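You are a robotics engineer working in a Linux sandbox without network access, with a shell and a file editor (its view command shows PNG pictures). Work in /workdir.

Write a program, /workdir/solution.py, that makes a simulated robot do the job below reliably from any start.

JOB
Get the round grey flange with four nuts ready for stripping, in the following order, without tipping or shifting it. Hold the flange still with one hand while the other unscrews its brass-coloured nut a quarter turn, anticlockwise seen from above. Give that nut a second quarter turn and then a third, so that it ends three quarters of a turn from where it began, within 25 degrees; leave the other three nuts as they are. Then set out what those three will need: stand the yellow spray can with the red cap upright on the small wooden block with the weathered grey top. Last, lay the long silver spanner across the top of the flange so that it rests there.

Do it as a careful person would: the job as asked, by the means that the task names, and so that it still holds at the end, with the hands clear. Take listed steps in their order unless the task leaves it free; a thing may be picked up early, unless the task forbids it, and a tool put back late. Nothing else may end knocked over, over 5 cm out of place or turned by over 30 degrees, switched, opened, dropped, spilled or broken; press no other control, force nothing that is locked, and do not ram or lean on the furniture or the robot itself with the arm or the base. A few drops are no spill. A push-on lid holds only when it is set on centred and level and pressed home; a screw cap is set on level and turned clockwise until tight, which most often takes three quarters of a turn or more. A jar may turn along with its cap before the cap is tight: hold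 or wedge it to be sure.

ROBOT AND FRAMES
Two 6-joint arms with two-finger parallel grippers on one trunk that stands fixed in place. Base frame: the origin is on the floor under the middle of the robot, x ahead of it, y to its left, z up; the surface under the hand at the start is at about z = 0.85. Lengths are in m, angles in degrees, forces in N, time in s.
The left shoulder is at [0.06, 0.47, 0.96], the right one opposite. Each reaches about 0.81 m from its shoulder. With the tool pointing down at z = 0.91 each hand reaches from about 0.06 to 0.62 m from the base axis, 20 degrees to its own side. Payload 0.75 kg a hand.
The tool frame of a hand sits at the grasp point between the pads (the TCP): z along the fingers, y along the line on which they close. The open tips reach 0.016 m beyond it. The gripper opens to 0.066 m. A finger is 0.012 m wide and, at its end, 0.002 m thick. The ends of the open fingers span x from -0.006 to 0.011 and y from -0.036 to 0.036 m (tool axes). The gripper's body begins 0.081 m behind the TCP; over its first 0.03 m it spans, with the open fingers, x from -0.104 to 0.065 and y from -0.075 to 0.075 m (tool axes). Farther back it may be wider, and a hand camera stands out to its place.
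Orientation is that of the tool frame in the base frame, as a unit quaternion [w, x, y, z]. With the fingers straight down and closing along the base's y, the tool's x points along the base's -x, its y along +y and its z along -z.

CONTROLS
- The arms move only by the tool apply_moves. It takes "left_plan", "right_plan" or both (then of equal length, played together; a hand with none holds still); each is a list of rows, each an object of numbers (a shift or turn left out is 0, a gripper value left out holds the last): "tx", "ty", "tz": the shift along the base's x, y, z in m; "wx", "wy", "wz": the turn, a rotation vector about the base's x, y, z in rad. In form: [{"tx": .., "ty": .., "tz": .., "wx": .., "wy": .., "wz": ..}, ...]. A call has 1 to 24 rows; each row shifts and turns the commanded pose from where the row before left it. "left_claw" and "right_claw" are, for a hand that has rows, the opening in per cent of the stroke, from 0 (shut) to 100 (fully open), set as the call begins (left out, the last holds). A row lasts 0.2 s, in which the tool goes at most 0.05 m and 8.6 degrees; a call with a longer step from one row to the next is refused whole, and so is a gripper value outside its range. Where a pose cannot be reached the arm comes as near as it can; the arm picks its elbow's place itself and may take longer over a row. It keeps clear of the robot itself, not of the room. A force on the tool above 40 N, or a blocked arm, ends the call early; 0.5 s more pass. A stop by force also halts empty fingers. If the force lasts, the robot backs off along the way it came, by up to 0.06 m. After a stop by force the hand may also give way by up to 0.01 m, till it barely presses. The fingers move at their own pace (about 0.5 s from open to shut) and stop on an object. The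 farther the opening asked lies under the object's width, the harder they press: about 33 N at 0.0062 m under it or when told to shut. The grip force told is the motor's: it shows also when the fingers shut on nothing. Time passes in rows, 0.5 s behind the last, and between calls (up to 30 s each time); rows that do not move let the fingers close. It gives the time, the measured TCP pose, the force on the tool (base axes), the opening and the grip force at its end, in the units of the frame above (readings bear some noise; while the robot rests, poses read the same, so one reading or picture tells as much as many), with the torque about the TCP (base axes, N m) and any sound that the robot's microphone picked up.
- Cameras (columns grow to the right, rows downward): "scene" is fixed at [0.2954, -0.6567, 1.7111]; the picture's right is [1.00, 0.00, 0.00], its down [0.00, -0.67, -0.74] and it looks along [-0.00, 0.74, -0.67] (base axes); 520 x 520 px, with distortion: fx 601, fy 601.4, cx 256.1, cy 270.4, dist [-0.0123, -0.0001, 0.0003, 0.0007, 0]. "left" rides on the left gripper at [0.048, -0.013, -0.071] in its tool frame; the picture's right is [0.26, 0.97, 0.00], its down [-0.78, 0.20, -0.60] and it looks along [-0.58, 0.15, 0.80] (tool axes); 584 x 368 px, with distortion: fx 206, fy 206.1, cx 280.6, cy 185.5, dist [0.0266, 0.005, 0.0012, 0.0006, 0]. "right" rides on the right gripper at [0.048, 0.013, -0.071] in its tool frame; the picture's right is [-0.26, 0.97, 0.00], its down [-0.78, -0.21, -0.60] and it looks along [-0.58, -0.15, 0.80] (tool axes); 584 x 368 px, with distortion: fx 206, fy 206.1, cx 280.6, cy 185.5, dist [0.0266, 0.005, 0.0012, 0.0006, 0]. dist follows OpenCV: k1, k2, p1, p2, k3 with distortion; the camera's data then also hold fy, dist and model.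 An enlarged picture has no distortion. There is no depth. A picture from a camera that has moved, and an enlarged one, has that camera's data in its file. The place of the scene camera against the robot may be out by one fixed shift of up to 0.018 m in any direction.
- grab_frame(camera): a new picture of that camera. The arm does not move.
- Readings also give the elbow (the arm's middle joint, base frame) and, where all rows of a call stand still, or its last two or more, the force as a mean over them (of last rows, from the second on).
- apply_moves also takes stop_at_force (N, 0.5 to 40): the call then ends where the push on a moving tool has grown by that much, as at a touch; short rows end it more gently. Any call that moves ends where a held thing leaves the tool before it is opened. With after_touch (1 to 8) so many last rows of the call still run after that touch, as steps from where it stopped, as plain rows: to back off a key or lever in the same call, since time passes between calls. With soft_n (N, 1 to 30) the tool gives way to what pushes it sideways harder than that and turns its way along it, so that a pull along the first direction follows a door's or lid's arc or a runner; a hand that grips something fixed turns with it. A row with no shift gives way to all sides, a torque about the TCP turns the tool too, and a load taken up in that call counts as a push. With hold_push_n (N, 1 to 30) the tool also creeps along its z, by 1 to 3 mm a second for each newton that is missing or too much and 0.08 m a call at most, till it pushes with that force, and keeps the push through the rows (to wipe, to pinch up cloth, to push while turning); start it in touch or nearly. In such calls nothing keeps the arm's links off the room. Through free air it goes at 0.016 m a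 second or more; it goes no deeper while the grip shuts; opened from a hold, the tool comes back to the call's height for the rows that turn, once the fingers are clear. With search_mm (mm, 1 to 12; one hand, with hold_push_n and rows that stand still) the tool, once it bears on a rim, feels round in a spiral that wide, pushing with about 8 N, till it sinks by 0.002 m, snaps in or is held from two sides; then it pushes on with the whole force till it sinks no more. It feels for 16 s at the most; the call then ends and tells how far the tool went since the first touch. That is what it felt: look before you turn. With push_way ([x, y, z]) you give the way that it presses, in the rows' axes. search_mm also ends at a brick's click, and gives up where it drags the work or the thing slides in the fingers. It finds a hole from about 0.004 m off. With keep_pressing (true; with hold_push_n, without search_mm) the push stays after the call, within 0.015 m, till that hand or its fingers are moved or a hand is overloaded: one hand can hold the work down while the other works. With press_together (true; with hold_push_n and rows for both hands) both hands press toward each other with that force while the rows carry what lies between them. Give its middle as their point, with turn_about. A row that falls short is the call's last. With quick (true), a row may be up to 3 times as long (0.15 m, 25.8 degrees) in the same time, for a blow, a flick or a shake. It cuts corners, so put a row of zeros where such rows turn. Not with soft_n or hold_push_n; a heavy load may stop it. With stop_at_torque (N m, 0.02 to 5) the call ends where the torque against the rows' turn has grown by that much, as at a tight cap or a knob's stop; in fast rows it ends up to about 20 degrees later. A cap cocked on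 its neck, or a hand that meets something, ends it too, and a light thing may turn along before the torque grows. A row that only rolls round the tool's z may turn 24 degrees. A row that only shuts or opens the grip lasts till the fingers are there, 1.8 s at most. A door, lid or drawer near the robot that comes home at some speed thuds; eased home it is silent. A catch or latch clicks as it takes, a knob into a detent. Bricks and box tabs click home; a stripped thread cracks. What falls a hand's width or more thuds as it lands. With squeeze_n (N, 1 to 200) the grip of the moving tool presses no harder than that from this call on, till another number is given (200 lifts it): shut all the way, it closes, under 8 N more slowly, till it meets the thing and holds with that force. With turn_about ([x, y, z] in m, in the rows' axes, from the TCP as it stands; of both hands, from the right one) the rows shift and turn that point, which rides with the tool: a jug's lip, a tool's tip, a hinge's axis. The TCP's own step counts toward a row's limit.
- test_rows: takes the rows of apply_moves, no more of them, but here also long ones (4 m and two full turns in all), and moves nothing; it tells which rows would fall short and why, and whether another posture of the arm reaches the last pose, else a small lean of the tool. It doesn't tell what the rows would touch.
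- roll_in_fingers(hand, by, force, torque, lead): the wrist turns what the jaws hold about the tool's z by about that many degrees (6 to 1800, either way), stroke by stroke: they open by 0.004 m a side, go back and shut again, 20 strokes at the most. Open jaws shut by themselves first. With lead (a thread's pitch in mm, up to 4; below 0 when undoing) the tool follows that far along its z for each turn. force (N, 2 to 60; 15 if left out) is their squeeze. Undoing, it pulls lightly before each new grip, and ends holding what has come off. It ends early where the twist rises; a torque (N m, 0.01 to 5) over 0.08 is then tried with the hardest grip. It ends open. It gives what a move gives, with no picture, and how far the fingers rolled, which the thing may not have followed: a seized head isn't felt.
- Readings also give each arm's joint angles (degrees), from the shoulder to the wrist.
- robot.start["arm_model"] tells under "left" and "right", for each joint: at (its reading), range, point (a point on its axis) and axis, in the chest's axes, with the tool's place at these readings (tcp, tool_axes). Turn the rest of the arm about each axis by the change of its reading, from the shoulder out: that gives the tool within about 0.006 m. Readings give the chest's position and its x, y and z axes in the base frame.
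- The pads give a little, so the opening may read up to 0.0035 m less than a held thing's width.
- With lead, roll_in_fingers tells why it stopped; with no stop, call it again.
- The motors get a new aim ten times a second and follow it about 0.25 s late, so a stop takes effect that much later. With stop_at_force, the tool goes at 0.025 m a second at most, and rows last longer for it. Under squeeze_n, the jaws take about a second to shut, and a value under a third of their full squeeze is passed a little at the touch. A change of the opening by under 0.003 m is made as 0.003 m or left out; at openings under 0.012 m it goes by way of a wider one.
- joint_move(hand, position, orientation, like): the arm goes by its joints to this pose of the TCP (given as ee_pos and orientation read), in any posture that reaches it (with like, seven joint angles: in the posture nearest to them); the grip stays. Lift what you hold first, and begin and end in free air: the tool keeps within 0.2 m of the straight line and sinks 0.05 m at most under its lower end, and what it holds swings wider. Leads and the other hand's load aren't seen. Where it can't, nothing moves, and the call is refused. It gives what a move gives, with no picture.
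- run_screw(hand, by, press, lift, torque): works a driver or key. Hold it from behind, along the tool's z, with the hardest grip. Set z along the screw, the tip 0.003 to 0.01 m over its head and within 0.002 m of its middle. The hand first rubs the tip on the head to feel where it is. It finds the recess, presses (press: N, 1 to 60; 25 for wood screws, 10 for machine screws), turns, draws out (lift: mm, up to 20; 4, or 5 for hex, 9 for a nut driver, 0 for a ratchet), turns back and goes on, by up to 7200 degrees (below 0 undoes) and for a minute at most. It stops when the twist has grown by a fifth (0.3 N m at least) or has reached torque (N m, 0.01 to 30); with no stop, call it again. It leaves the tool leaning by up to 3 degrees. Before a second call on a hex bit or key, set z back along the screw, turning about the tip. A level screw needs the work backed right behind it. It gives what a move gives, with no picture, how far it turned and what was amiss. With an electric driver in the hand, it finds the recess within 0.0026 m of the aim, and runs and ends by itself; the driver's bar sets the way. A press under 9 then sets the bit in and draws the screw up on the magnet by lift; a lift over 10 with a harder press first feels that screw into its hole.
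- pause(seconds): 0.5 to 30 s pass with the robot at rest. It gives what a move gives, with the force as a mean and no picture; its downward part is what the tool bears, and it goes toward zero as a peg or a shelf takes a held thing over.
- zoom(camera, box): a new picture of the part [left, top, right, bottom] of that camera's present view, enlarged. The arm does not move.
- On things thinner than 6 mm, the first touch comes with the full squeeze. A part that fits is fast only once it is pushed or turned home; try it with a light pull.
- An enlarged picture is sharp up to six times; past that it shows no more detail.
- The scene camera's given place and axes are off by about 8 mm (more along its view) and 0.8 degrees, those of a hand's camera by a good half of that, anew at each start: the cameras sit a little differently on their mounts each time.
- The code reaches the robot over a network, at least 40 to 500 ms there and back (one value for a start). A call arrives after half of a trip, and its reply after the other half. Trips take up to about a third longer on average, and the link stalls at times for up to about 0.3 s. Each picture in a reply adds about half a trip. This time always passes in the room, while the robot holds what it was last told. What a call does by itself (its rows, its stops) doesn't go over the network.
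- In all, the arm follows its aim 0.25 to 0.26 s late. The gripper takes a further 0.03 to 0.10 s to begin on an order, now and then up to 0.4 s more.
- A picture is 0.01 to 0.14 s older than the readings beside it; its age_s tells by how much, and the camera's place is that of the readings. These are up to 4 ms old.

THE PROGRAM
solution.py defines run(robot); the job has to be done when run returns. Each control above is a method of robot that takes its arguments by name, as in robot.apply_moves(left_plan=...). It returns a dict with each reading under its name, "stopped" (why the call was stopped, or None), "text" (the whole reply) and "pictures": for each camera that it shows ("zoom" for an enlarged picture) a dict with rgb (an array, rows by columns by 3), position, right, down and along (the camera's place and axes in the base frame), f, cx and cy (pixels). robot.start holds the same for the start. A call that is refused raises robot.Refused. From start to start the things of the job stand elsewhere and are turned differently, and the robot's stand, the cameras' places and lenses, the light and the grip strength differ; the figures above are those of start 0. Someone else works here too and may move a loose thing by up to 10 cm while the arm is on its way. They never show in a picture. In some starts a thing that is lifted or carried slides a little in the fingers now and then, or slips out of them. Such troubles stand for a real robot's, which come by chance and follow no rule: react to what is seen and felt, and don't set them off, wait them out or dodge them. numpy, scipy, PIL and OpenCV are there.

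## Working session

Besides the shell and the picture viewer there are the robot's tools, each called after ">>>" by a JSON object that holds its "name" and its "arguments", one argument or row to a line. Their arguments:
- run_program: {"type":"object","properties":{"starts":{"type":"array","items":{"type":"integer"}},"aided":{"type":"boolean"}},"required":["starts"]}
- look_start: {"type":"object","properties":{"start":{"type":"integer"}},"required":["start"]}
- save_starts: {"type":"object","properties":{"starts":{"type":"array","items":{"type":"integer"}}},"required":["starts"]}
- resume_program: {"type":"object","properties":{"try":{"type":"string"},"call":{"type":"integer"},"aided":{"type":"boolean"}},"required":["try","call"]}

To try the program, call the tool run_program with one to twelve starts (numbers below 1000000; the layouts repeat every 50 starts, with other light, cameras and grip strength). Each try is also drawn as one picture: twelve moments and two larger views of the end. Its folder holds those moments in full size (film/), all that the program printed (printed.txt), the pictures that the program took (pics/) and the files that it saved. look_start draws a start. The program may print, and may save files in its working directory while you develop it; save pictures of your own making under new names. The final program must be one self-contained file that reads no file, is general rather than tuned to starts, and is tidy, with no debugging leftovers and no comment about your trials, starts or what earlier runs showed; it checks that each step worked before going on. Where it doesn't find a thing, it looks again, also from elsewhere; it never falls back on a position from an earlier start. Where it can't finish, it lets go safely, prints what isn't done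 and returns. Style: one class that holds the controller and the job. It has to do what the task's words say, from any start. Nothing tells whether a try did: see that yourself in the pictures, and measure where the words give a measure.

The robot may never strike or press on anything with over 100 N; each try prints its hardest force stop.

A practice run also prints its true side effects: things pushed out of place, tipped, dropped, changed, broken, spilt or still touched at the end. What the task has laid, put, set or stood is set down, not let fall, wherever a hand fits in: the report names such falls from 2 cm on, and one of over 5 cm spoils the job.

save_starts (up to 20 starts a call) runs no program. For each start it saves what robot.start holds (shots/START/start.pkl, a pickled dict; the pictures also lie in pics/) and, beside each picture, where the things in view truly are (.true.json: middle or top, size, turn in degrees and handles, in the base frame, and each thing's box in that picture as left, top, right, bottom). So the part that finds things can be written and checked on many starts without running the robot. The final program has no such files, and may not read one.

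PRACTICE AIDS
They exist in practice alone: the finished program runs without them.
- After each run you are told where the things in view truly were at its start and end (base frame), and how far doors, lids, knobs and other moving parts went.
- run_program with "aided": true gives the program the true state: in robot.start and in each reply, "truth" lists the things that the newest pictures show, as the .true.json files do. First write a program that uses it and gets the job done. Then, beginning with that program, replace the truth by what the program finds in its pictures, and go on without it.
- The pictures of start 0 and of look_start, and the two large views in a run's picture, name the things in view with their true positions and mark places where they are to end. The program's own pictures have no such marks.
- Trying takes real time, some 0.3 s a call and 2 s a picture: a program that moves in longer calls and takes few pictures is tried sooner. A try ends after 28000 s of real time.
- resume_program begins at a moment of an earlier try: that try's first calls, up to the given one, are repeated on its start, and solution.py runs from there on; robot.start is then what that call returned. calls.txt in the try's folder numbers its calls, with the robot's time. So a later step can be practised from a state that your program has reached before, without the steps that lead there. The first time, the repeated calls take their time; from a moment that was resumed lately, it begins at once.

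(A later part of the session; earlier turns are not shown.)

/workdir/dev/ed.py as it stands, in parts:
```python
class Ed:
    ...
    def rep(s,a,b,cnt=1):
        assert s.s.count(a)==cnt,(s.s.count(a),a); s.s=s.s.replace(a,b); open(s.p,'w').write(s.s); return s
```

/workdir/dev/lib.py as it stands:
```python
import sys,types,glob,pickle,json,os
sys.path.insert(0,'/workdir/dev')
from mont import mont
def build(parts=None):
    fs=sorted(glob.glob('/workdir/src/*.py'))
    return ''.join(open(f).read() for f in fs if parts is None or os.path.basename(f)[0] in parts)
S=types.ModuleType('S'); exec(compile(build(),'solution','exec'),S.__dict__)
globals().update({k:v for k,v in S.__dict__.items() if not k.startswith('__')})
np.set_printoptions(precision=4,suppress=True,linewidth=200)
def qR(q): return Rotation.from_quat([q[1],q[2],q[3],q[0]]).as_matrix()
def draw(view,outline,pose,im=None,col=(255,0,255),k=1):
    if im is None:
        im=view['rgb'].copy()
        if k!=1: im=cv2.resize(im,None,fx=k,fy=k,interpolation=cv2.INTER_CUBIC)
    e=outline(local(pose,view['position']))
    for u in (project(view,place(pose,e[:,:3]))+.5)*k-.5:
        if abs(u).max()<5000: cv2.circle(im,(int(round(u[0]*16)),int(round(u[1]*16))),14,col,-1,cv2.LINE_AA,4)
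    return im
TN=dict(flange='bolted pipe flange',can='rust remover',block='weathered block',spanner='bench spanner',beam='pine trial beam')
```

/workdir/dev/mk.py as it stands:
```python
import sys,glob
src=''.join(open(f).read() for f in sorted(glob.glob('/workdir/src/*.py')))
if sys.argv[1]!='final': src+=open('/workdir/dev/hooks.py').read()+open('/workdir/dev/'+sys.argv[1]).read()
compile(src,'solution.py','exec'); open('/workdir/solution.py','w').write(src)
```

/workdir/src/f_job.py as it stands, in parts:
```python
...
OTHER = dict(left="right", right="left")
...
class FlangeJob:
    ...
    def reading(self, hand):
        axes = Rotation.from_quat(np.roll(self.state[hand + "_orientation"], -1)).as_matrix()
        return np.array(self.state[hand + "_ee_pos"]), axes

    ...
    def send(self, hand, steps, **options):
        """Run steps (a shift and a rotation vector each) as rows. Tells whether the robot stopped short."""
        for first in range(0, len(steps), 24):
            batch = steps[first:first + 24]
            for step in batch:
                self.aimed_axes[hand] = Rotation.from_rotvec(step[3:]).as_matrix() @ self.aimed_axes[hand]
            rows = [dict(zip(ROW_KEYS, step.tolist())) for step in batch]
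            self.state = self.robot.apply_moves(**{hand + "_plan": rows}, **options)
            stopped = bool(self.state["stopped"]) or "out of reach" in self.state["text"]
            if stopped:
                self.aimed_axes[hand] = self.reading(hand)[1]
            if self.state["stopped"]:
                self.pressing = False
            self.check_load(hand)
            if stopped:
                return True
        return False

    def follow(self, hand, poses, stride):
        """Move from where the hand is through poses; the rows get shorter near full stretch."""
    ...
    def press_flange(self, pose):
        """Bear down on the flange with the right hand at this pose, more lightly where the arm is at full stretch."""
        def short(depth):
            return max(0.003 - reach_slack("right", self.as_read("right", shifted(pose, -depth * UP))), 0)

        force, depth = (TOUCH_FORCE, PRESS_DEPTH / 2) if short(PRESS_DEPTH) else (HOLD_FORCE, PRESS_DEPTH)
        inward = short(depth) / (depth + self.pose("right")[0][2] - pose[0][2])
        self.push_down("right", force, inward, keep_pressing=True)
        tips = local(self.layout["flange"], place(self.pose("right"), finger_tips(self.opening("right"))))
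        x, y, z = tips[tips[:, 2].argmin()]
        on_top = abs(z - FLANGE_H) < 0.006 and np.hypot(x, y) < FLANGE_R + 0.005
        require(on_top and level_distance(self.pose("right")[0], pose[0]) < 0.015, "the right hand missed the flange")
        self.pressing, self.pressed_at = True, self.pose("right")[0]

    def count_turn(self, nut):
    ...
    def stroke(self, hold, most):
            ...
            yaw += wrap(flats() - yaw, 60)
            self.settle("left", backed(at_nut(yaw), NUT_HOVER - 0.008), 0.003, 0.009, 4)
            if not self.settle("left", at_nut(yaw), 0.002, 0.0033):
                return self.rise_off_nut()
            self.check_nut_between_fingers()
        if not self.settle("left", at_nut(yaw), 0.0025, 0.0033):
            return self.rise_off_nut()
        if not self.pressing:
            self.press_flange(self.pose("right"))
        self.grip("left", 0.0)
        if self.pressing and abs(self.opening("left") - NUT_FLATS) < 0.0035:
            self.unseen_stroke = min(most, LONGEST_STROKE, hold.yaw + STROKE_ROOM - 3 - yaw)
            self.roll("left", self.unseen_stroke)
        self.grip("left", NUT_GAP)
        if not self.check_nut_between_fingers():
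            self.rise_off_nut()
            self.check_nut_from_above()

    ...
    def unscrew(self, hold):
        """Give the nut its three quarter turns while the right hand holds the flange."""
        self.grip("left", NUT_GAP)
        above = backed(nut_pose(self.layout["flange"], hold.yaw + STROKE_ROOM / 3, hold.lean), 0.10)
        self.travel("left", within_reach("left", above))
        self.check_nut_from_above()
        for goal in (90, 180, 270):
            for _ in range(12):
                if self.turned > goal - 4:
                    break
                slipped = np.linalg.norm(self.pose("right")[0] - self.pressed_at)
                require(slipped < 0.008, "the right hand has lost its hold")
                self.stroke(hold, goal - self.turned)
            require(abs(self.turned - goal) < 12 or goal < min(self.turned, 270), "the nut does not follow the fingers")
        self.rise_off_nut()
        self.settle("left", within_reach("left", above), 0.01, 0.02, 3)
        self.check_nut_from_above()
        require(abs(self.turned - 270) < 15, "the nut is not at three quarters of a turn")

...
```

>>> {"name": "run_program", "arguments": {
  "starts": [35,85,67,82],
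  "aided": true
}}

```text
start 35: the program ran to its end; ended at 569 s after 320 calls; force stops 12, the hardest at 40 N; side effects: none; picture: runs/033_start35/film.png
truly, at the start (base frame, m): bolted pipe flange middle [0.628, 0.14, 0.867], turned -68.0 degrees; brass flange nut middle [0.649, 0.19, 0.896], turned to 1080.0 degrees (shut 0.0, open 1440.0); rust remover middle [0.442, -0.293, 0.967], turned 150.0 degrees; weathered block middle [0.321, -0.091, 0.87], turned 83.0 degrees; bench spanner middle [0.328, 0.401, 0.853], turned 125.0 degrees; inner nail middle [0.59, -0.1, 0.93], slid to 0.0 (shut 0.0, open 0.03); outer nail middle [0.59, -0.03, 0.93], slid to 0.0 (shut 0.0, open 0.03); zinc flange nut middle [0.578, 0.161, 0.891], turned to -0.0 degrees (shut 0.0, open 1440.0); nut collar middle [0.578, 0.161, 0.885], slid to -0.0 (shut -0.001, open 0.009); pine trial beam middle [0.59, -0.19, 0.885], turned 90.0 degrees; second brass screw middle [0.59, -0.27, 0.931], slid to 0.0 (shut 0.0, open 0.029); black flange nut middle [0.607, 0.09, 0.891], turned to -0.0 degrees (shut 0.0, open 1440.0); nut collar middle [0.649, 0.19, 0.89], slid to 0.0053 (shut -0.001, open 0.009); bracket with rivet middle [0.58, 0.39, 0.885], turned 90.0 degrees; first brass screw middle [0.59, -0.35, 0.931], slid to 0.0 (shut 0.0, open 0.029)
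truly, at the end (base frame, m): bolted pipe flange middle [0.629, 0.143, 0.867], turned -68.0 degrees; brass flange nut middle [0.65, 0.193, 0.898], turned to 1346.1 degrees (shut 0.0, open 1440.0); rust remover middle [0.323, -0.086, 1.008], turned -178.0 degrees; weathered block middle [0.321, -0.091, 0.87], turned 83.0 degrees; bench spanner middle [0.631, 0.134, 0.887], turned 111.0 degrees; impact wrench socket middle [0.618, -0.622, 1.087], turned to 0.0 degrees (shut 0.0, open 360.0); impact driver chuck middle [0.656, -0.732, 1.087], turned to 0.0 degrees (shut 0.0, open 360.0); trigger middle [0.691, -0.624, 1.029], slid to -0.0 (shut 0.0, open 0.008); bracket with rivet middle [0.58, 0.39, 0.885], turned 90.0 degrees; first brass screw middle [0.59, -0.35, 0.931], slid to 0.0 (shut 0.0, open 0.029); cordless drill chuck middle [0.636, -0.838, 1.087], turned to 0.0 degrees (shut 0.0, open 360.0); impact wrench middle [0.716, -0.625, 1.019], turned 178.0 degrees; trigger middle [0.691, -0.734, 1.029], slid to -0.0 (shut 0.0, open 0.008)
truly, parts that move: brass flange nut turns from 0 (shut) to 1440 (open) degrees: 1080 at the start, 1079.2 to 1346.1 on the way, 1346.1 at the end; inner nail slides from 0 (shut) to 30 (open) mm: 0 at the start, 0 to 0 on the way, 0 at the end; outer nail slides from 0 (shut) to 30 (open) mm: 0 at the start, 0 to 0 on the way, 0 at the end; zinc flange nut turns from 0 (shut) to 1440 (open) degrees: -0 at the start, -0 to -0 on the way, -0 at the end; nut collar slides from -1 (shut) to 9 (open) mm: -0 at the start, -0 to 6.5 on the way, -0 at the end; second brass screw slides from 0 (shut) to 29 (open) mm: 0 at the start, 0 to 0 on the way, 0 at the end; black flange nut turns from 0 (shut) to 1440 (open) degrees: -0 at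 the start, -0 to -0 on the way, -0 at the end; first brass screw slides from 0 (shut) to 29 (open) mm: 0 at the start, 0 to 0 on the way, 0 at the end
Trouble: the right hand missed the flange.
Done: the nut is turned by 266 degrees, the can and the spanner are set out.

start 85: the program ran to its end; ended at 605 s after 294 calls; force stops 21, the hardest at 40 N; side effects: none; picture: runs/033_start85/film.png
truly, at the start (base frame, m): bolted pipe flange middle [0.628, 0.14, 0.867], turned -68.0 degrees; brass flange nut middle [0.649, 0.19, 0.896], turned to 1080.0 degrees (shut 0.0, open 1440.0); rust remover middle [0.442, -0.293, 0.967], turned 150.0 degrees; weathered block middle [0.321, -0.091, 0.87], turned 83.0 degrees; bench spanner middle [0.328, 0.401, 0.853], turned 125.0 degrees; inner nail middle [0.59, -0.1, 0.93], slid to 0.0 (shut 0.0, open 0.03); outer nail middle [0.59, -0.03, 0.93], slid to 0.0 (shut 0.0, open 0.03); zinc flange nut middle [0.578, 0.161, 0.891], turned to -0.0 degrees (shut 0.0, open 1440.0); nut collar middle [0.578, 0.161, 0.885], slid to -0.0 (shut -0.001, open 0.009); black screw middle [0.59, -0.19, 0.902], slid to 0.029 (shut 0.0, open 0.029); pine trial beam middle [0.59, -0.19, 0.885], turned 90.0 degrees; black flange nut middle [0.607, 0.09, 0.891], turned to -0.0 degrees (shut 0.0, open 1440.0); nut collar middle [0.607, 0.09, 0.885], slid to -0.0 (shut -0.001, open 0.009); second brass screw middle [0.59, -0.27, 0.931], slid to 0.0 (shut 0.0, open 0.029); bracket with rivet middle [0.58, 0.39, 0.885], turned 90.0 degrees
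truly, at the end (base frame, m): bolted pipe flange middle [0.63, 0.141, 0.867], turned -69.0 degrees; brass flange nut middle [0.651, 0.19, 0.898], turned to 1350.3 degrees (shut 0.0, open 1440.0); rust remover middle [0.325, -0.087, 1.008], turned -176.0 degrees; weathered block middle [0.321, -0.091, 0.87], turned 83.0 degrees; bench spanner middle [0.619, 0.169, 0.887], turned 112.0 degrees; impact wrench socket middle [0.618, -0.622, 1.087], turned to 0.0 degrees (shut 0.0, open 360.0); impact driver chuck middle [0.656, -0.732, 1.087], turned to 0.0 degrees (shut 0.0, open 360.0); trigger middle [0.691, -0.624, 1.029], slid to -0.0 (shut 0.0, open 0.008); bracket with rivet middle [0.58, 0.39, 0.885], turned 90.0 degrees; first brass screw middle [0.59, -0.35, 0.931], slid to 0.0 (shut 0.0, open 0.029); cordless drill chuck middle [0.636, -0.838, 1.087], turned to 0.0 degrees (shut 0.0, open 360.0); impact wrench middle [0.716, -0.625, 1.019], turned 178.0 degrees; trigger middle [0.691, -0.734, 1.029], slid to -0.0 (shut 0.0, open 0.008); cordless riveter middle [0.7, -0.515, 1.012], turned -179.0 degrees
truly, parts that move: brass flange nut turns from 0 (shut) to 1440 (open) degrees: 1080 at the start, 1079.7 to 1350.5 on the way, 1350.3 at the end; inner nail slides from 0 (shut) to 30 (open) mm: 0 at the start, 0 to 0 on the way, 0 at the end; outer nail slides from 0 (shut) to 30 (open) mm: 0 at the start, 0 to 0 on the way, 0 at the end; zinc flange nut turns from 0 (shut) to 1440 (open) degrees: -0 at the start, -0 to -0 on the way, -0 at the end; nut collar slides from -1 (shut) to 9 (open) mm: -0 at the start, -0 to 6.6 on the way, -0 at the end; black screw slides from 0 (shut) to 29 (open) mm: 29 at the start, 29 to 29 on the way, 29 at the end; black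 flange nut turns from 0 (shut) to 1440 (open) degrees: -0 at the start, -0 to -0 on the way, -0 at the end; second brass screw slides from 0 (shut) to 29 (open) mm: 0 at the start, 0 to 0 on the way, 0 at the end
Trouble: the right hand missed the flange.
Done: the nut is turned by 271 degrees, the can and the spanner are set out.

start 67: the program ran to its end; ended at 443 s after 265 calls; force stops 0; side effects: none; picture: runs/033_start67/film.png
truly, at the start (base frame, m): bolted pipe flange middle [0.555, 0.09, 0.867], turned 114.0 degrees; brass flange nut middle [0.536, 0.04, 0.896], turned to 1080.0 degrees (shut 0.0, open 1440.0); rust remover middle [0.364, -0.317, 0.967], turned 89.0 degrees; weathered block middle [0.359, -0.037, 0.87], turned 16.0 degrees; bench spanner middle [0.282, 0.191, 0.853], turned 101.0 degrees; rusty flange nut middle [0.505, 0.109, 0.891], turned to -0.0 degrees (shut 0.0, open 1440.0); nut collar middle [0.536, 0.04, 0.89], slid to 0.0053 (shut -0.001, open 0.009); inner nail middle [0.59, -0.15, 0.93], slid to 0.0 (shut 0.0, open 0.03); outer nail middle [0.59, -0.08, 0.93], slid to 0.0 (shut 0.0, open 0.03); black flange nut middle [0.574, 0.14, 0.891], turned to -0.0 degrees (shut 0.0, open 1440.0); black screw middle [0.59, -0.24, 0.902], slid to 0.029 (shut 0.0, open 0.029); zinc flange nut middle [0.605, 0.071, 0.891], turned to -0.0 degrees (shut 0.0, open 1440.0); pine trial beam middle [0.59, -0.24, 0.885], turned 90.0 degrees; nut collar middle [0.605, 0.071, 0.885], slid to -0.0 (shut -0.001, open 0.009); second brass screw middle [0.59, -0.32, 0.931], slid to 0.0 (shut 0.0, open 0.029)
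truly, at the end (base frame, m): bolted pipe flange middle [0.555, 0.09, 0.867], turned 114.0 degrees; brass flange nut middle [0.536, 0.04, 0.898], turned to 1348.0 degrees (shut 0.0, open 1440.0); rust remover middle [0.361, -0.04, 1.008], turned 118.0 degrees; weathered block middle [0.359, -0.037, 0.87], turned 16.0 degrees; bench spanner middle [0.542, 0.112, 0.887], turned 127.0 degrees; impact wrench socket middle [0.618, -0.672, 1.087], turned to 0.0 degrees (shut 0.0, open 360.0); first brass screw middle [0.59, -0.4, 0.931], slid to 0.0 (shut 0.0, open 0.029); trigger middle [0.691, -0.566, 1.029], slid to -0.0 (shut 0.0, open 0.008); bracket with rivet middle [0.58, 0.34, 0.885], turned 90.0 degrees; impact driver chuck middle [0.656, -0.782, 1.087], turned to 0.0 degrees (shut 0.0, open 360.0); trigger middle [0.691, -0.674, 1.029], slid to -0.0 (shut 0.0, open 0.008); cable splice middle [0.56, 0.52, 0.857], turned 90.0 degrees; rusty flange nut middle [0.505, 0.109, 0.891], turned to -0.0 degrees (shut 0.0, open 1440.0); nut collar middle [0.505, 0.109, 0.885], slid to -0.0 (shut -0.001, open 0.009)
truly, parts that move: brass flange nut turns from 0 (shut) to 1440 (open) degrees: 1080 at the start, 1077.9 to 1348.1 on the way, 1348 at the end; rusty flange nut turns from 0 (shut) to 1440 (open) degrees: -0 at the start, -0 to -0 on the way, -0 at the end; nut collar slides from -1 (shut) to 9 (open) mm: 5.3 at the start, -0 to 6.6 on the way, -0 at the end; inner nail slides from 0 (shut) to 30 (open) mm: 0 at the start, 0 to 0 on the way, 0 at the end; outer nail slides from 0 (shut) to 30 (open) mm: 0 at the start, 0 to 0 on the way, 0 at the end; black flange nut turns from 0 (shut) to 1440 (open) degrees: -0 at the start, -0 to -0 on the way, -0 at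 the end; black screw slides from 0 (shut) to 29 (open) mm: 29 at the start, 29 to 29 on the way, 29 at the end; zinc flange nut turns from 0 (shut) to 1440 (open) degrees: -0 at the start, -0 to -0 on the way, -0 at the end
Done: the nut is turned by 269 degrees, the can and the spanner are set out.

start 82: the program ran to its end; ended at 418 s after 244 calls; force stops 7, the hardest at 40 N; side effects: none; picture: runs/033_start82/film.png
truly, at the start (base frame, m): bolted pipe flange middle [0.573, 0.121, 0.867], turned -100.0 degrees; brass flange nut middle [0.617, 0.152, 0.896], turned to 1080.0 degrees (shut 0.0, open 1440.0); rust remover middle [0.335, -0.263, 0.967], turned 60.0 degrees; weathered block middle [0.295, 0.0, 0.87], turned 79.0 degrees; bench spanner middle [0.37, 0.316, 0.853], turned -60.0 degrees; inner nail middle [0.54, -0.1, 0.93], slid to 0.0 (shut 0.0, open 0.03); outer nail middle [0.54, -0.03, 0.93], slid to 0.0 (shut 0.0, open 0.03); zinc flange nut middle [0.542, 0.165, 0.891], turned to -0.0 degrees (shut 0.0, open 1440.0); nut collar middle [0.542, 0.165, 0.885], slid to -0.0 (shut -0.001, open 0.009); black flange nut middle [0.529, 0.09, 0.891], turned to -0.0 degrees (shut 0.0, open 1440.0); nut collar middle [0.529, 0.09, 0.885], slid to -0.0 (shut -0.001, open 0.009); black screw middle [0.54, -0.19, 0.902], slid to 0.029 (shut 0.0, open 0.029); pine trial beam middle [0.54, -0.19, 0.885], turned 90.0 degrees; second brass screw middle [0.54, -0.27, 0.931], slid to 0.0 (shut 0.0, open 0.029); bracket with rivet middle [0.53, 0.39, 0.885], turned 90.0 degrees; nut collar middle [0.617, 0.152, 0.89], slid to 0.0053 (shut -0.001, open 0.009)
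truly, at the end (base frame, m): bolted pipe flange middle [0.572, 0.123, 0.867], turned -98.0 degrees; brass flange nut middle [0.615, 0.156, 0.898], turned to 1346.8 degrees (shut 0.0, open 1440.0); rust remover middle [0.294, 0.002, 1.008], turned 90.0 degrees; weathered block middle [0.295, 0.0, 0.87], turned 79.0 degrees; bench spanner middle [0.553, 0.129, 0.887], turned -19.0 degrees; impact wrench socket middle [0.568, -0.622, 1.087], turned to 0.0 degrees (shut 0.0, open 360.0); impact driver chuck middle [0.606, -0.732, 1.087], turned to 0.0 degrees (shut 0.0, open 360.0); trigger middle [0.641, -0.624, 1.029], slid to -0.0 (shut 0.0, open 0.008); bracket with rivet middle [0.53, 0.39, 0.885], turned 90.0 degrees; impact wrench middle [0.666, -0.625, 1.019], turned 178.0 degrees; cordless drill chuck middle [0.586, -0.838, 1.087], turned to 0.0 degrees (shut 0.0, open 360.0); first brass screw middle [0.54, -0.35, 0.931], slid to 0.0 (shut 0.0, open 0.029); trigger middle [0.641, -0.734, 1.029], slid to -0.0 (shut 0.0, open 0.008); cordless riveter middle [0.65, -0.515, 1.012], turned -179.0 degrees; direction switch middle [0.662, -0.741, 1.051], slid to 0.006 (shut -0.006, open 0.006); zinc flange nut middle [0.54, 0.166, 0.891], turned to -0.0 degrees (shut 0.0, open 1440.0)
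truly, parts that move: brass flange nut turns from 0 (shut) to 1440 (open) degrees: 1080 at the start, 1079.7 to 1346.8 on the way, 1346.8 at the end; inner nail slides from 0 (shut) to 30 (open) mm: 0 at the start, 0 to 0 on the way, 0 at the end; outer nail slides from 0 (shut) to 30 (open) mm: 0 at the start, 0 to 0 on the way, 0 at the end; zinc flange nut turns from 0 (shut) to 1440 (open) degrees: -0 at the start, -0 to -0 on the way, -0 at the end; nut collar slides from -1 (shut) to 9 (open) mm: -0 at the start, -0 to 6.5 on the way, -0 at the end; black flange nut turns from 0 (shut) to 1440 (open) degrees: -0 at the start, -0 to -0 on the way, -0 at the end; black screw slides from 0 (shut) to 29 (open) mm: 29 at the start, 29 to 29 on the way, 29 at the end; second brass screw slides from 0 (shut) to 29 (open) mm: 0 at the start, 0 to 0 on the way, 0 at the end
Done: the nut is turned by 269 degrees, the can and the spanner are set out.
```

```bash
cd /workdir/dev; python3 mk.py final; OMP_NUM_THREADS=1 python3 t_slack.py | grep 033_; for r in 35 85 82; do echo "--- $r"; grep -n "^#.*stopped in\|^== press_fl\|!!!\|hold miss\|^== lay_sp\|^== stand_can\|plan_hold" ../runs/033_start$r/log.txt | sed 's/ gap .*N o / o/; s/stopped in row.*/STOP/; s/_claw//' | cut -c1-175; done | head -110
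```

```text
slack 14 033_start85 tilt 23 lean 24 rslack 6 moved 2.2 turned -1 strokes 14 stops 21 oor 1 [0.628, 0.14]
slack 15 033_start67 tilt 21 lean 22 rslack 10 moved 0.0 turned 0 strokes 17 stops 0 oor 1 [0.555, 0.09]
slack 16 033_start35 tilt 23 lean 23 rslack 5 moved 3.2 turned 0 strokes 17 stops 12 oor 4 [0.628, 0.14]
slack 22 033_start82 tilt 19 lean 21 rslack 26 moved 2.2 turned 2 strokes 11 stops 7 oor 0 [0.573, 0.121]
--- 35
46:  > plan_hold () -> (1.192, ([-48.7 48.3 71.6] yaw 69.8 tilt 107.7), 0.062, [-12.6088 -19.4291], 13.43, [-22.2392   0.0632  -7.1427  17.7225  68.8631  42.6347 -12.6088 -19.
56:  > plan_hold () -> (1.069, ([-47.3 47.2 71.6] yaw 68.4 tilt 108.1), 0.062, [-12.6477 -19.4548], 13.42, [-23.4383   0.0617  -9.9462  18.0953  68.8539  42.6696 -12.6477 -19.
66:== press_flange
69:  = hold miss [0.4 2.8 1.9] tip r [60.9 2.2] slack [6.4]
101:#39 t117 L7 [647.7 199.4 908.6] cmd [0.0 0.0 0.0] 33d err [0.0 -0.2 0.1] rot 25.2 F [-8 4 -1] o[926.2] -4 STOP
110:== press_flange
128:#53 t132 L3 [640.6 204.2 922.4] cmd [-10.0 5.2 8.9] 0d err [3.1 -1.9 -13.7] rot 2.1 F [-35 15 -6] o[926.5] -4 STOP
130:#54 t134 L3 [636.8 204.6 912.1] cmd [-3.1 1.9 13.7] 2d err [-0.7 -1.5 -24.0] rot 2.0 F [-25 10 -6] o[926.3] -2 STOP
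132:#55 t136 L5 [638.0 204.8 918.0] cmd [0.7 1.5 24.0] 2d err [0.5 -1.3 -18.1] rot 1.4 F [-1 -0 -0] o[926.4] -2 STOP
156:== press_flange
169:#75 t159 L2 [647.7 198.7 907.4] cmd [0.0 0.0 0.0] 5d err [0.1 -0.3 0.1] rot 2.8 F [2 0 1] o[927.1] -2 STOP
178:== press_flange
188:#85 t171 L4 [641.5 205.4 917.2] cmd [-10.7 4.0 12.8] 0d err [4.4 -1.3 -20.2] rot 1.8 F [-10 5 -1] o[927.3] -2 STOP
190:#86 t172 L4 [638.1 205.1 915.1] cmd [-4.4 1.3 20.2] 2d err [1.0 -1.6 -22.3] rot 2.1 F [-25 10 -4] o[927.3] -0 STOP
192:#87 t173 L4 [636.7 205.8 914.9] cmd [-1.0 1.6 22.3] 2d err [-0.4 -0.9 -22.5] rot 2.1 F [-25 11 -4] o[927.4] 1 STOP
196:#90 t177 L11 [638.9 207.5 940.3] cmd [-1.1 1.6 -5.5] 60d err [1.9 -0.3 3.8] rot 53.3 F [-5 3 -1] o[927.5] -0 STOP
221:== press_flange
233:#109 t196 L1 left=0.0 [648.7 201.0 907.4] cmd [0.0 0.0 0.0] 0d err [-0.3 0.2 -0.7] rot 1.3 F [-23 8 -6] o[928.0] -1 STOP
241:== press_flange
244:!!! Trouble: the right hand missed the flange.
295:  > plan_hold () -> (1.497, ([-50.3 49.3 69.5] yaw -106.4 tilt 110.0), 0.062, [-11.5026 -20.4028], -3.671, [ -16.9304    0.0638   -3.7393   20.0267 -109.9958   25.2823  -1
305:  > plan_hold () -> (1.233, ([-45.1 54.1 68.9] yaw -108.1 tilt 108.5), 0.062, [-11.5993 -20.4141], -3.875, [ -22.7981    0.0617   -6.6871   18.5127 -112.957    25.3092  -1
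318:== press_flange
321:  = hold miss [-3.2 7.7 -0.5] tip r [62.8 0.1] slack [5.0]
435:#211 t379 L3 [641.0 206.5 925.1] cmd [-11.1 5.1 5.5] 0d err [3.7 -1.6 -10.6] rot 1.2 F [-28 12 -4] o[923.6] 4 STOP
460:== press_flange
482:#239 t412 L3 [641.9 209.7 924.4] cmd [-11.9 3.3 5.0] 0d err [4.5 -0.2 -11.7] rot 1.4 F [-32 13 -5] o[924.2] -5 STOP
504:== stand_can
556:== lay_spanner
632:!!! Done: the nut is turned by 266 degrees, the can and the spanner are set out.
--- 85
51:  > plan_hold () -> (1.236, ([-47.5 49.5 71.6] yaw 69.2 tilt 107.8), 0.062, [-12.7476 -19.3959], 11.66, [-24.3789   0.0632  -8.1146  17.7986  69.2428  41.011  -12.7476 -19.
61:  > plan_hold () -> (1.125, ([-46.2 48.6 71.7] yaw 68.0 tilt 108.2), 0.062, [-12.8155 -19.3568], 11.61, [-25.8275   0.062  -10.8189  18.2341  69.2433  40.9951 -12.8155 -19.
71:== press_flange
74:  = hold miss [0.8 1.7 1.0] tip r [60.9 1.2] slack [7.3]
106:#42 t135 L7 [648.4 200.0 908.2] cmd [0.0 0.0 0.0] 33d err [0.0 0.1 -0.2] rot 22.7 F [-20 8 -1] o[925.3] 2 STOP
115:== press_flange
133:#56 t152 L3 [641.0 203.7 915.5] cmd [-9.0 3.1 8.6] 0d err [1.3 -1.4 -21.0] rot 2.0 F [-28 11 -5] o[925.8] 2 STOP
135:#57 t154 L4 [641.0 205.0 914.7] cmd [-1.3 1.4 21.0] 2d err [1.3 -0.1 -21.8] rot 1.9 F [-12 6 -3] o[925.8] 2 STOP
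137:#58 t156 L4 [638.4 202.5 920.5] cmd [-1.3 0.1 21.8] 2d err [-1.3 -2.6 -16.0] rot 1.9 F [-30 12 -6] o[926.0] 1 STOP
139:#59 t158 L4 [638.5 204.4 917.0] cmd [1.3 2.6 16.0] 2d err [-1.2 -0.7 -19.5] rot 2.0 F [-29 12 -6] o[926.0] 1 STOP
141:#60 t159 L4 [638.4 204.4 916.0] cmd [1.2 0.7 19.5] 2d err [-1.3 -0.7 -20.5] rot 1.7 F [-24 9 -6] o[926.2] 1 STOP
163:== press_flange
262:#121 t233 L2 [650.9 198.0 907.7] cmd [-0.5 2.5 1.5] 0d err [-0.3 -2.2 -1.3] rot 0.4 F [31 -12 9] o[926.1] 3 STOP
265:== press_flange
275:#128 t243 L3 [644.4 202.3 918.6] cmd [-10.0 5.4 6.8] 0d err [3.1 -2.2 -19.0] rot 1.5 F [-34 14 -6] o[926.7] -2 STOP
277:#129 t245 L4 [641.6 202.5 917.4] cmd [-3.1 2.2 19.0] 1d err [0.3 -2.0 -20.2] rot 2.0 F [-30 11 -6] o[926.7] 3 STOP
279:#130 t246 L4 [641.4 202.8 916.2] cmd [-0.3 2.0 20.2] 2d err [0.1 -1.7 -21.4] rot 1.9 F [-29 11 -5] o[927.0] 2 STOP
281:#131 t248 L4 [640.7 203.0 917.3] cmd [-0.1 1.7 21.4] 2d err [-0.6 -1.5 -20.3] rot 1.7 F [-27 11 -6] o[927.1] 2 STOP
283:#132 t250 L4 [640.5 202.9 919.3] cmd [0.6 1.5 20.3] 2d err [-0.8 -1.6 -18.3] rot 1.5 F [-30 12 -6] o[927.3] 1 STOP
306:== press_flange
309:!!! Trouble: the right hand missed the flange.
313:#146 t270 L24 [614.9 224.0 976.7] cmd [-327.1 166.7 200.5] 40d err [310.6 -157.1 -185.0] rot 37.6 F [-21 8 -4] o[926.3] 2 STOP
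363:  > plan_hold () -> (1.674, ([-51.2 47.8 69.5] yaw -107.3 tilt 110.1), 0.062, [-12.6605 -20.6924], 38.76, [ -17.0146    0.0639   -6.3516   20.1154 -109.9992   67.9353  -12
373:  > plan_hold () -> (1.458, ([-47.1 53.3 68.8] yaw -108.6 tilt 108.6), 0.062, [-12.739  -20.6286], 38.61, [ -22.2224    0.0628   -9.3514   18.5714 -113.8941   67.949   -12
383:== press_flange
386:  = hold miss [-3.4 9.0 -1.2] tip r [62.3 -0.2] slack [2.2]
417:#191 t408 L6 [651.3 199.9 907.3] cmd [0.0 0.0 0.0] 27d err [-0.3 -0.4 -0.1] rot 1.7 F [29 -12 10] o[923.8] 2 STOP
425:#195 t412 L10 [646.1 202.2 908.4] cmd [-12.2 8.0 2.2] 58d err [6.5 -5.2 -25.7] rot 37.1 F [-24 8 -7] o[924.1] 1 STOP
427:#196 t414 L7 [647.6 205.3 908.6] cmd [-6.5 5.2 25.7] 37d err [8.0 -2.1 -25.5] rot 27.1 F [-26 10 -6] o[924.1] 0 STOP
429:#197 t415 L6 [647.7 206.6 908.6] cmd [-8.0 2.1 25.5] 27d err [8.1 -0.8 -25.5] rot 20.6 F [-10 4 -2] o[924.2] 0 STOP
431:#198 t416 L5 [647.4 208.2 911.1] cmd [-8.1 0.8 25.5] 21d err [7.8 0.8 -23.0] rot 12.4 F [-30 11 -5] o[924.2] 1 STOP
452:== press_flange
483:== stand_can
535:== lay_spanner
591:#286 t586 L9 [628.1 164.0 917.7] cmd [-13.8 49.2 60.3] 0d err [10.4 -36.1 -65.1] rot 3.7 F [-32 11 -2] o[1182.3] 0 STOP
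593:#287 t587 L8 [625.5 169.5 916.7] cmd [-10.4 36.1 65.1] 4d err [7.8 -30.6 -66.1] rot 4.1 F [-25 8 -3] o[1182.3] 1 STOP
595:#288 t589 L8 [622.4 173.8 920.6] cmd [-7.8 30.6 66.1] 4d err [4.7 -26.3 -62.2] rot 4.1 F [-35 12 -3] o[1182.3] 0 STOP
611:!!! Done: the nut is turned by 271 degrees, the can and the spanner are set out.
--- 82
47:  > plan_hold () -> (0.5995, ([-63.8 28.7 48.6] yaw 165.8 tilt 116.7), 0, [-10.7676 -18.0209], -20.77, [-40.4772   0.0602 -23.986   26.7316   1.8403  13.3953 -10.7676 -18.0
66:== press_flange
69:  = hold miss [2.1 1.9 2.1] tip r [56.8 2.3] slack [28.4]
116:#48 t111 L4 [608.8 158.4 912.9] cmd [-9.0 4.2 13.4] 0d err [2.3 -0.6 -20.8] rot 2.1 F [-28 18 -6] o[900.8] 1 STOP
118:#49 t113 L4 [607.3 158.7 911.7] cmd [-2.3 0.6 20.8] 2d err [0.8 -0.3 -22.0] rot 2.1 F [-27 15 -6] o[900.7] -0 STOP
120:#50 t114 L4 [607.2 159.1 911.8] cmd [-0.8 0.3 22.0] 2d err [0.7 0.1 -21.9] rot 1.9 F [-23 14 -6] o[901.1] 1 STOP
124:#53 t119 L11 [604.8 157.9 935.3] cmd [-0.9 0.6 2.1] 59d err [-0.4 -2.4 2.4] rot 39.6 F [-24 15 -7] o[901.1] 1 STOP
126:#54 t121 L8 [604.5 159.2 916.6] cmd [0.4 2.4 -2.4] 40d err [-0.7 -1.1 -16.3] rot 2.6 F [-24 14 -6] o[901.5] 0 STOP
150:== press_flange
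172:#80 t153 L3 [607.7 163.3 915.9] cmd [-12.7 -0.4 16.2] 0d err [3.9 -1.8 -18.0] rot 2.1 F [-26 14 -5] o[901.1] -1 STOP
200:== press_flange
275:#141 t230 L11 [603.5 162.5 913.0] cmd [-10.6 5.6 -4.4] 63d err [-0.7 -0.5 -20.0] rot 2.9 F [-21 11 -6] o[901.0] -2 STOP
300:== press_flange
339:== stand_can
391:== lay_spanner
463:!!! Done: the nut is turned by 269 degrees, the can and the spanner are set out.
```

```bash
cd /workdir/dev; sed -n 108,113p ../runs/033_start35/log.txt | cut -c1-200; grep -n "R14" ../runs/033_start35/log.txt | head -9 | cut -c1-170; python3 - <<'EOF'
from ed import Ed
e=Ed('src/f_job.py')
e.rep('''            if self.state["stopped"]:
                self.pressing = False
''','''            if self.state["stopped"]:  # that also ends the other hand's push, and it aims at where it has sagged to
                self.pressing, self.aimed_axes[OTHER[hand]] = False, self.reading(OTHER[hand])[1]
''')
e.rep('''        self.pressing, self.pressed_at = True, self.pose("right")[0]
''','''        self.pressing, self.pressed_at = True, (self.pose("right")[0], pose[1])

    def press_again(self):
        pose = self.pose("right")[0], self.pressed_at[1]
        self.follow("right", [pose], 0.012)
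        self.press_flange(pose)
''')
e.rep('''            self.press_flange(self.pose("right"))
''','''            self.press_again()
''')
e.rep('self.pose("right")[0] - self.pressed_at)','self.pose("right")[0] - self.pressed_at[0])')
EOF
awk 'length>120' ../src/*.py; python3 mk.py full.py
```

```text
#42 t119 L2 [648.2 198.7 908.0] cmd [-0.2 0.8 -1.0] 3d err [0.6 -1.5 0.4] rot 0.5 F [30 -12 11] gap 34.0 0N o [925.9] -3 
  > settle (left, 0.0025, 0.0033) -> True
== press_flange
#43 t122 R14 hold_push_n=3 keep_pressing=True [545.6 142.2 925.7] cmd [0.0 0.0 0.0] 0d err [0.4 1.3 -0.2] rot 4.2 F [-8 -7 15] gap 61.3 0N o [907.9] 6 
#44 t123 L1 left_claw=0.0 [648.1 199.5 907.0] cmd [0.0 0.0 0.0] 0d err [0.0 0.2 -0.9] rot 0.5 F [30 -12 8] gap 21.0 33N o [925.4] 14 
#45 t125 L7 [647.6 199.3 906.9] cmd [0.0 0.0 0.0] 33d err [-0.5 -0.2 -0.1] rot 1.6 F [-12 4 0] gap 21.1 33N o [925.8] 11 
67:#23 t96 R14 hold_push_n=3 keep_pressing=True [544.9 140.9 925.4] cmd [0.0 0.0 0.0] 0d err [-0.5 2.4 -9.0] rot 2.0 F [-6 -6 12] gap 61.5 0N o [1160.9] 0 
68:#24 t99 R14 hold_push_n=3 keep_pressing=True [545.0 140.9 925.4] cmd [0.0 0.0 0.0] 0d err [0.1 0.0 0.0] rot 1.8 F [-4 -6 12] gap 61.0 0N o [1160.9] -0 
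111:#43 t122 R14 hold_push_n=3 keep_pressing=True [545.6 142.2 925.7] cmd [0.0 0.0 0.0] 0d err [0.4 1.3 -0.2] rot 4.2 F [-8 -7 15] gap 61.3 0N o [907.9] 6 
157:#67 t151 R14 hold_push_n=3 keep_pressing=True [546.5 143.7 926.1] cmd [0.0 0.0 0.0] 0d err [0.6 1.3 -0.3] rot 6.5 F [-7 -8 14] gap 61.0 0N o [910.0] -2 
179:#79 t164 R14 hold_push_n=3 keep_pressing=True [545.9 144.5 926.4] cmd [0.0 0.0 0.0] 0d err [-0.8 0.7 -0.6] rot 9.1 F [-4 -5 14] gap 60.9 0N o [908.5] -4 
222:#103 t190 R14 hold_push_n=3 keep_pressing=True [545.1 145.6 927.6] cmd [0.0 0.0 0.0] 0d err [-0.6 1.0 0.1] rot 9.8 F [-9 -11 11] gap 61.7 0N o [908.8] 5 
242:#112 t199 R14 hold_push_n=3 keep_pressing=True [545.5 146.2 929.8] cmd [0.0 0.0 0.0] 0d err [0.4 0.2 1.8] rot 0.4 F [-13 -15 10] gap 62.0 0N o [908.4] 6 
319:#146 t311 R14 hold_push_n=3 keep_pressing=True [544.0 143.7 923.4] cmd [0.0 0.0 0.0] 0d err [-0.7 1.6 -12.1] rot 1.3 F [-4 -4 12] gap 61.5 0N o [1162.4] 1 
320:#147 t314 R14 hold_push_n=3 keep_pressing=True [544.0 143.7 923.3] cmd [0.0 0.0 0.0] 0d err [0.0 0.0 -0.1] rot 1.5 F [-5 -6 11] gap 61.3 0N o [1162.5] 1 
```

>>> {"name": "run_program", "arguments": {
  "starts": [85,135,79],
  "aided": true
}}

```text
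start 85: the program ran to its end; ended at 657 s after 319 calls; force stops 18, the hardest at 40 N; side effects: none; picture: runs/034_start85/film.png
truly, at the start (base frame, m): bolted pipe flange middle [0.628, 0.14, 0.867], turned -68.0 degrees; brass flange nut middle [0.649, 0.19, 0.896], turned to 1080.0 degrees (shut 0.0, open 1440.0); rust remover middle [0.442, -0.293, 0.967], turned 150.0 degrees; weathered block middle [0.321, -0.091, 0.87], turned 83.0 degrees; bench spanner middle [0.328, 0.401, 0.853], turned 125.0 degrees; inner nail middle [0.59, -0.1, 0.93], slid to 0.0 (shut 0.0, open 0.03); outer nail middle [0.59, -0.03, 0.93], slid to 0.0 (shut 0.0, open 0.03); zinc flange nut middle [0.578, 0.161, 0.891], turned to -0.0 degrees (shut 0.0, open 1440.0); nut collar middle [0.578, 0.161, 0.885], slid to -0.0 (shut -0.001, open 0.009); black screw middle [0.59, -0.19, 0.902], slid to 0.029 (shut 0.0, open 0.029); pine trial beam middle [0.59, -0.19, 0.885], turned 90.0 degrees; black flange nut middle [0.607, 0.09, 0.891], turned to -0.0 degrees (shut 0.0, open 1440.0); nut collar middle [0.607, 0.09, 0.885], slid to -0.0 (shut -0.001, open 0.009); second brass screw middle [0.59, -0.27, 0.931], slid to 0.0 (shut 0.0, open 0.029); bracket with rivet middle [0.58, 0.39, 0.885], turned 90.0 degrees
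truly, at the end (base frame, m): bolted pipe flange middle [0.628, 0.141, 0.867], turned -68.0 degrees; brass flange nut middle [0.649, 0.191, 0.898], turned to 1346.7 degrees (shut 0.0, open 1440.0); rust remover middle [0.324, -0.086, 1.008], turned -177.0 degrees; weathered block middle [0.321, -0.091, 0.87], turned 83.0 degrees; bench spanner middle [0.618, 0.167, 0.887], turned 113.0 degrees; impact wrench socket middle [0.618, -0.622, 1.087], turned to 0.0 degrees (shut 0.0, open 360.0); impact driver chuck middle [0.656, -0.732, 1.087], turned to 0.0 degrees (shut 0.0, open 360.0); trigger middle [0.691, -0.624, 1.029], slid to -0.0 (shut 0.0, open 0.008); first brass screw middle [0.59, -0.35, 0.931], slid to 0.0 (shut 0.0, open 0.029); bracket with rivet middle [0.58, 0.39, 0.885], turned 90.0 degrees; impact wrench middle [0.716, -0.625, 1.019], turned 178.0 degrees; cordless drill chuck middle [0.636, -0.838, 1.087], turned to 0.0 degrees (shut 0.0, open 360.0); trigger middle [0.691, -0.734, 1.029], slid to -0.0 (shut 0.0, open 0.008); cordless riveter middle [0.7, -0.515, 1.012], turned -179.0 degrees
truly, parts that move: brass flange nut turns from 0 (shut) to 1440 (open) degrees: 1080 at the start, 1079.3 to 1346.9 on the way, 1346.7 at the end; inner nail slides from 0 (shut) to 30 (open) mm: 0 at the start, 0 to 0 on the way, 0 at the end; outer nail slides from 0 (shut) to 30 (open) mm: 0 at the start, 0 to 0 on the way, 0 at the end; zinc flange nut turns from 0 (shut) to 1440 (open) degrees: -0 at the start, -0 to -0 on the way, -0 at the end; nut collar slides from -1 (shut) to 9 (open) mm: -0 at the start, -0 to 6.5 on the way, -0 at the end; black screw slides from 0 (shut) to 29 (open) mm: 29 at the start, 29 to 29 on the way, 29 at the end;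 black flange nut turns from 0 (shut) to 1440 (open) degrees: -0 at the start, -0 to -0 on the way, -0 at the end; second brass screw slides from 0 (shut) to 29 (open) mm: 0 at the start, 0 to 0 on the way, 0 at the end
Trouble: the right hand missed the flange.
Done: the nut is turned by 269 degrees, the can and the spanner are set out.

start 135: the program ran to its end; ended at 773 s after 355 calls; force stops 30, the hardest at 40 N; side effects: none; picture: runs/034_start135/film.png
truly, at the start (base frame, m): bolted pipe flange middle [0.628, 0.14, 0.867], turned -68.0 degrees; brass flange nut middle [0.649, 0.19, 0.896], turned to 1080.0 degrees (shut 0.0, open 1440.0); rust remover middle [0.442, -0.293, 0.967], turned 150.0 degrees; weathered block middle [0.321, -0.091, 0.87], turned 83.0 degrees; bench spanner middle [0.328, 0.401, 0.853], turned 125.0 degrees; inner nail middle [0.59, -0.1, 0.93], slid to 0.0 (shut 0.0, open 0.03); outer nail middle [0.59, -0.03, 0.93], slid to 0.0 (shut 0.0, open 0.03); zinc flange nut middle [0.578, 0.161, 0.891], turned to -0.0 degrees (shut 0.0, open 1440.0); pine trial beam middle [0.59, -0.19, 0.885], turned 90.0 degrees; second brass screw middle [0.59, -0.27, 0.931], slid to 0.0 (shut 0.0, open 0.029); black flange nut middle [0.607, 0.09, 0.891], turned to -0.0 degrees (shut 0.0, open 1440.0); nut collar middle [0.649, 0.19, 0.89], slid to 0.0053 (shut -0.001, open 0.009); bracket with rivet middle [0.58, 0.39, 0.885], turned 90.0 degrees; first brass screw middle [0.59, -0.35, 0.931], slid to 0.0 (shut 0.0, open 0.029)
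truly, at the end (base frame, m): bolted pipe flange middle [0.631, 0.142, 0.867], turned -69.0 degrees; brass flange nut middle [0.654, 0.191, 0.898], turned to 1346.1 degrees (shut 0.0, open 1440.0); rust remover middle [0.327, -0.084, 1.008], turned 180.0 degrees; weathered block middle [0.321, -0.091, 0.87], turned 83.0 degrees; bench spanner middle [0.637, 0.134, 0.887], turned 112.0 degrees; impact wrench socket middle [0.618, -0.622, 1.087], turned to 0.0 degrees (shut 0.0, open 360.0); impact driver chuck middle [0.656, -0.732, 1.087], turned to 0.0 degrees (shut 0.0, open 360.0); trigger middle [0.691, -0.624, 1.029], slid to -0.0 (shut 0.0, open 0.008); bracket with rivet middle [0.58, 0.39, 0.885], turned 90.0 degrees; first brass screw middle [0.59, -0.35, 0.931], slid to 0.0 (shut 0.0, open 0.029); impact wrench middle [0.716, -0.625, 1.019], turned 178.0 degrees; cordless drill chuck middle [0.636, -0.838, 1.087], turned to 0.0 degrees (shut 0.0, open 360.0); trigger middle [0.691, -0.734, 1.029], slid to -0.0 (shut 0.0, open 0.008); cordless riveter middle [0.7, -0.515, 1.012], turned -179.0 degrees
truly, parts that move: brass flange nut turns from 0 (shut) to 1440 (open) degrees: 1080 at the start, 1079.3 to 1346.2 on the way, 1346.1 at the end; inner nail slides from 0 (shut) to 30 (open) mm: 0 at the start, 0 to 0 on the way, 0 at the end; outer nail slides from 0 (shut) to 30 (open) mm: 0 at the start, 0 to 0 on the way, 0 at the end; zinc flange nut turns from 0 (shut) to 1440 (open) degrees: -0 at the start, -0 to -0 on the way, -0 at the end; second brass screw slides from 0 (shut) to 29 (open) mm: 0 at the start, 0 to 0 on the way, 0 at the end; black flange nut turns from 0 (shut) to 1440 (open) degrees: -0 at the start, -0 to -0 on the way, -0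 at the end; nut collar slides from -1 (shut) to 9 (open) mm: 5.3 at the start, -0 to 6.5 on the way, -0 at the end; first brass screw slides from 0 (shut) to 29 (open) mm: 0 at the start, 0 to 0 on the way, 0 at the end
Trouble: the right hand missed the flange.
Trouble: the right hand missed the flange.
Done: the nut is turned by 264 degrees, the can and the spanner are set out.

start 79: the program ran to its end; ended at 433 s after 249 calls; force stops 13, the hardest at 40 N; side effects: none; picture: runs/034_start79/film.png
truly, at the start (base frame, m): bolted pipe flange middle [0.56, 0.141, 0.867], turned 123.0 degrees; brass flange nut middle [0.549, 0.088, 0.896], turned to 1080.0 degrees (shut 0.0, open 1440.0); rust remover middle [0.364, -0.336, 0.967], turned 75.0 degrees; weathered block middle [0.299, -0.132, 0.87], turned -67.0 degrees; bench spanner middle [0.321, 0.298, 0.853], turned -99.0 degrees; rusty flange nut middle [0.507, 0.152, 0.891], turned to -0.0 degrees (shut 0.0, open 1440.0); nut collar middle [0.507, 0.152, 0.885], slid to -0.0 (shut -0.001, open 0.009); inner nail middle [0.54, -0.1, 0.93], slid to 0.0 (shut 0.0, open 0.03); outer nail middle [0.54, -0.03, 0.93], slid to 0.0 (shut 0.0, open 0.03); nut collar middle [0.549, 0.088, 0.89], slid to 0.0053 (shut -0.001, open 0.009); black flange nut middle [0.571, 0.194, 0.891], turned to -0.0 degrees (shut 0.0, open 1440.0); nut collar middle [0.571, 0.194, 0.885], slid to -0.0 (shut -0.001, open 0.009); black screw middle [0.54, -0.19, 0.902], slid to 0.029 (shut 0.0, open 0.029); pine trial beam middle [0.54, -0.19, 0.885], turned 90.0 degrees; second brass screw middle [0.54, -0.27, 0.931], slid to 0.0 (shut 0.0, open 0.029); zinc flange nut middle [0.613, 0.13, 0.891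], turned to -0.0 degrees (shut 0.0, open 1440.0)
truly, at the end (base frame, m): bolted pipe flange middle [0.559, 0.142, 0.867], turned 122.0 degrees; brass flange nut middle [0.547, 0.089, 0.898], turned to 1348.8 degrees (shut 0.0, open 1440.0); rust remover middle [0.302, -0.129, 1.008], turned 107.0 degrees; weathered block middle [0.299, -0.132, 0.87], turned -67.0 degrees; bench spanner middle [0.555, 0.149, 0.887], turned -61.0 degrees; impact wrench socket middle [0.568, -0.622, 1.087], turned to 0.0 degrees (shut 0.0, open 360.0); impact driver chuck middle [0.606, -0.732, 1.087], turned to 0.0 degrees (shut 0.0, open 360.0); trigger middle [0.641, -0.624, 1.029], slid to -0.0 (shut 0.0, open 0.008); bracket with rivet middle [0.53, 0.39, 0.885], turned 90.0 degrees; impact wrench middle [0.666, -0.625, 1.019], turned 178.0 degrees; first brass screw middle [0.54, -0.35, 0.931], slid to 0.0 (shut 0.0, open 0.029); cordless riveter middle [0.65, -0.515, 1.012], turned -179.0 degrees; cordless drill chuck middle [0.586, -0.838, 1.087], turned to 0.0 degrees (shut 0.0, open 360.0); trigger middle [0.641, -0.734, 1.029], slid to -0.0 (shut 0.0, open 0.008); direction switch middle [0.662, -0.741, 1.051], slid to 0.006 (shut -0.006, open 0.006); rusty flange nut middle [0.507, 0.154, 0.891], turned to 0.0 degrees (shut 0.0, open 1440.0)
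truly, parts that move: brass flange nut turns from 0 (shut) to 1440 (open) degrees: 1080 at the start, 1079.1 to 1348.9 on the way, 1348.8 at the end; rusty flange nut turns from 0 (shut) to 1440 (open) degrees: -0 at the start, -0 to -0 on the way, 0 at the end; nut collar slides from -1 (shut) to 9 (open) mm: -0 at the start, -0 to 6.6 on the way, 0 at the end; inner nail slides from 0 (shut) to 30 (open) mm: 0 at the start, 0 to 0 on the way, 0 at the end; outer nail slides from 0 (shut) to 30 (open) mm: 0 at the start, 0 to 0 on the way, 0 at the end; black flange nut turns from 0 (shut) to 1440 (open) degrees: -0 at the start, -0 to -0 on the way, -0 at the end; black screw slides from 0 (shut) to 29 (open) mm: 29 at the start, 29 to 29 on the way, 29 at the end; second brass screw slides from 0 (shut) to 29 (open) mm: 0 at the start, 0 to 0 on the way, 0 at the end
Done: the nut is turned by 271 degrees, the can and the spanner are set out.
```

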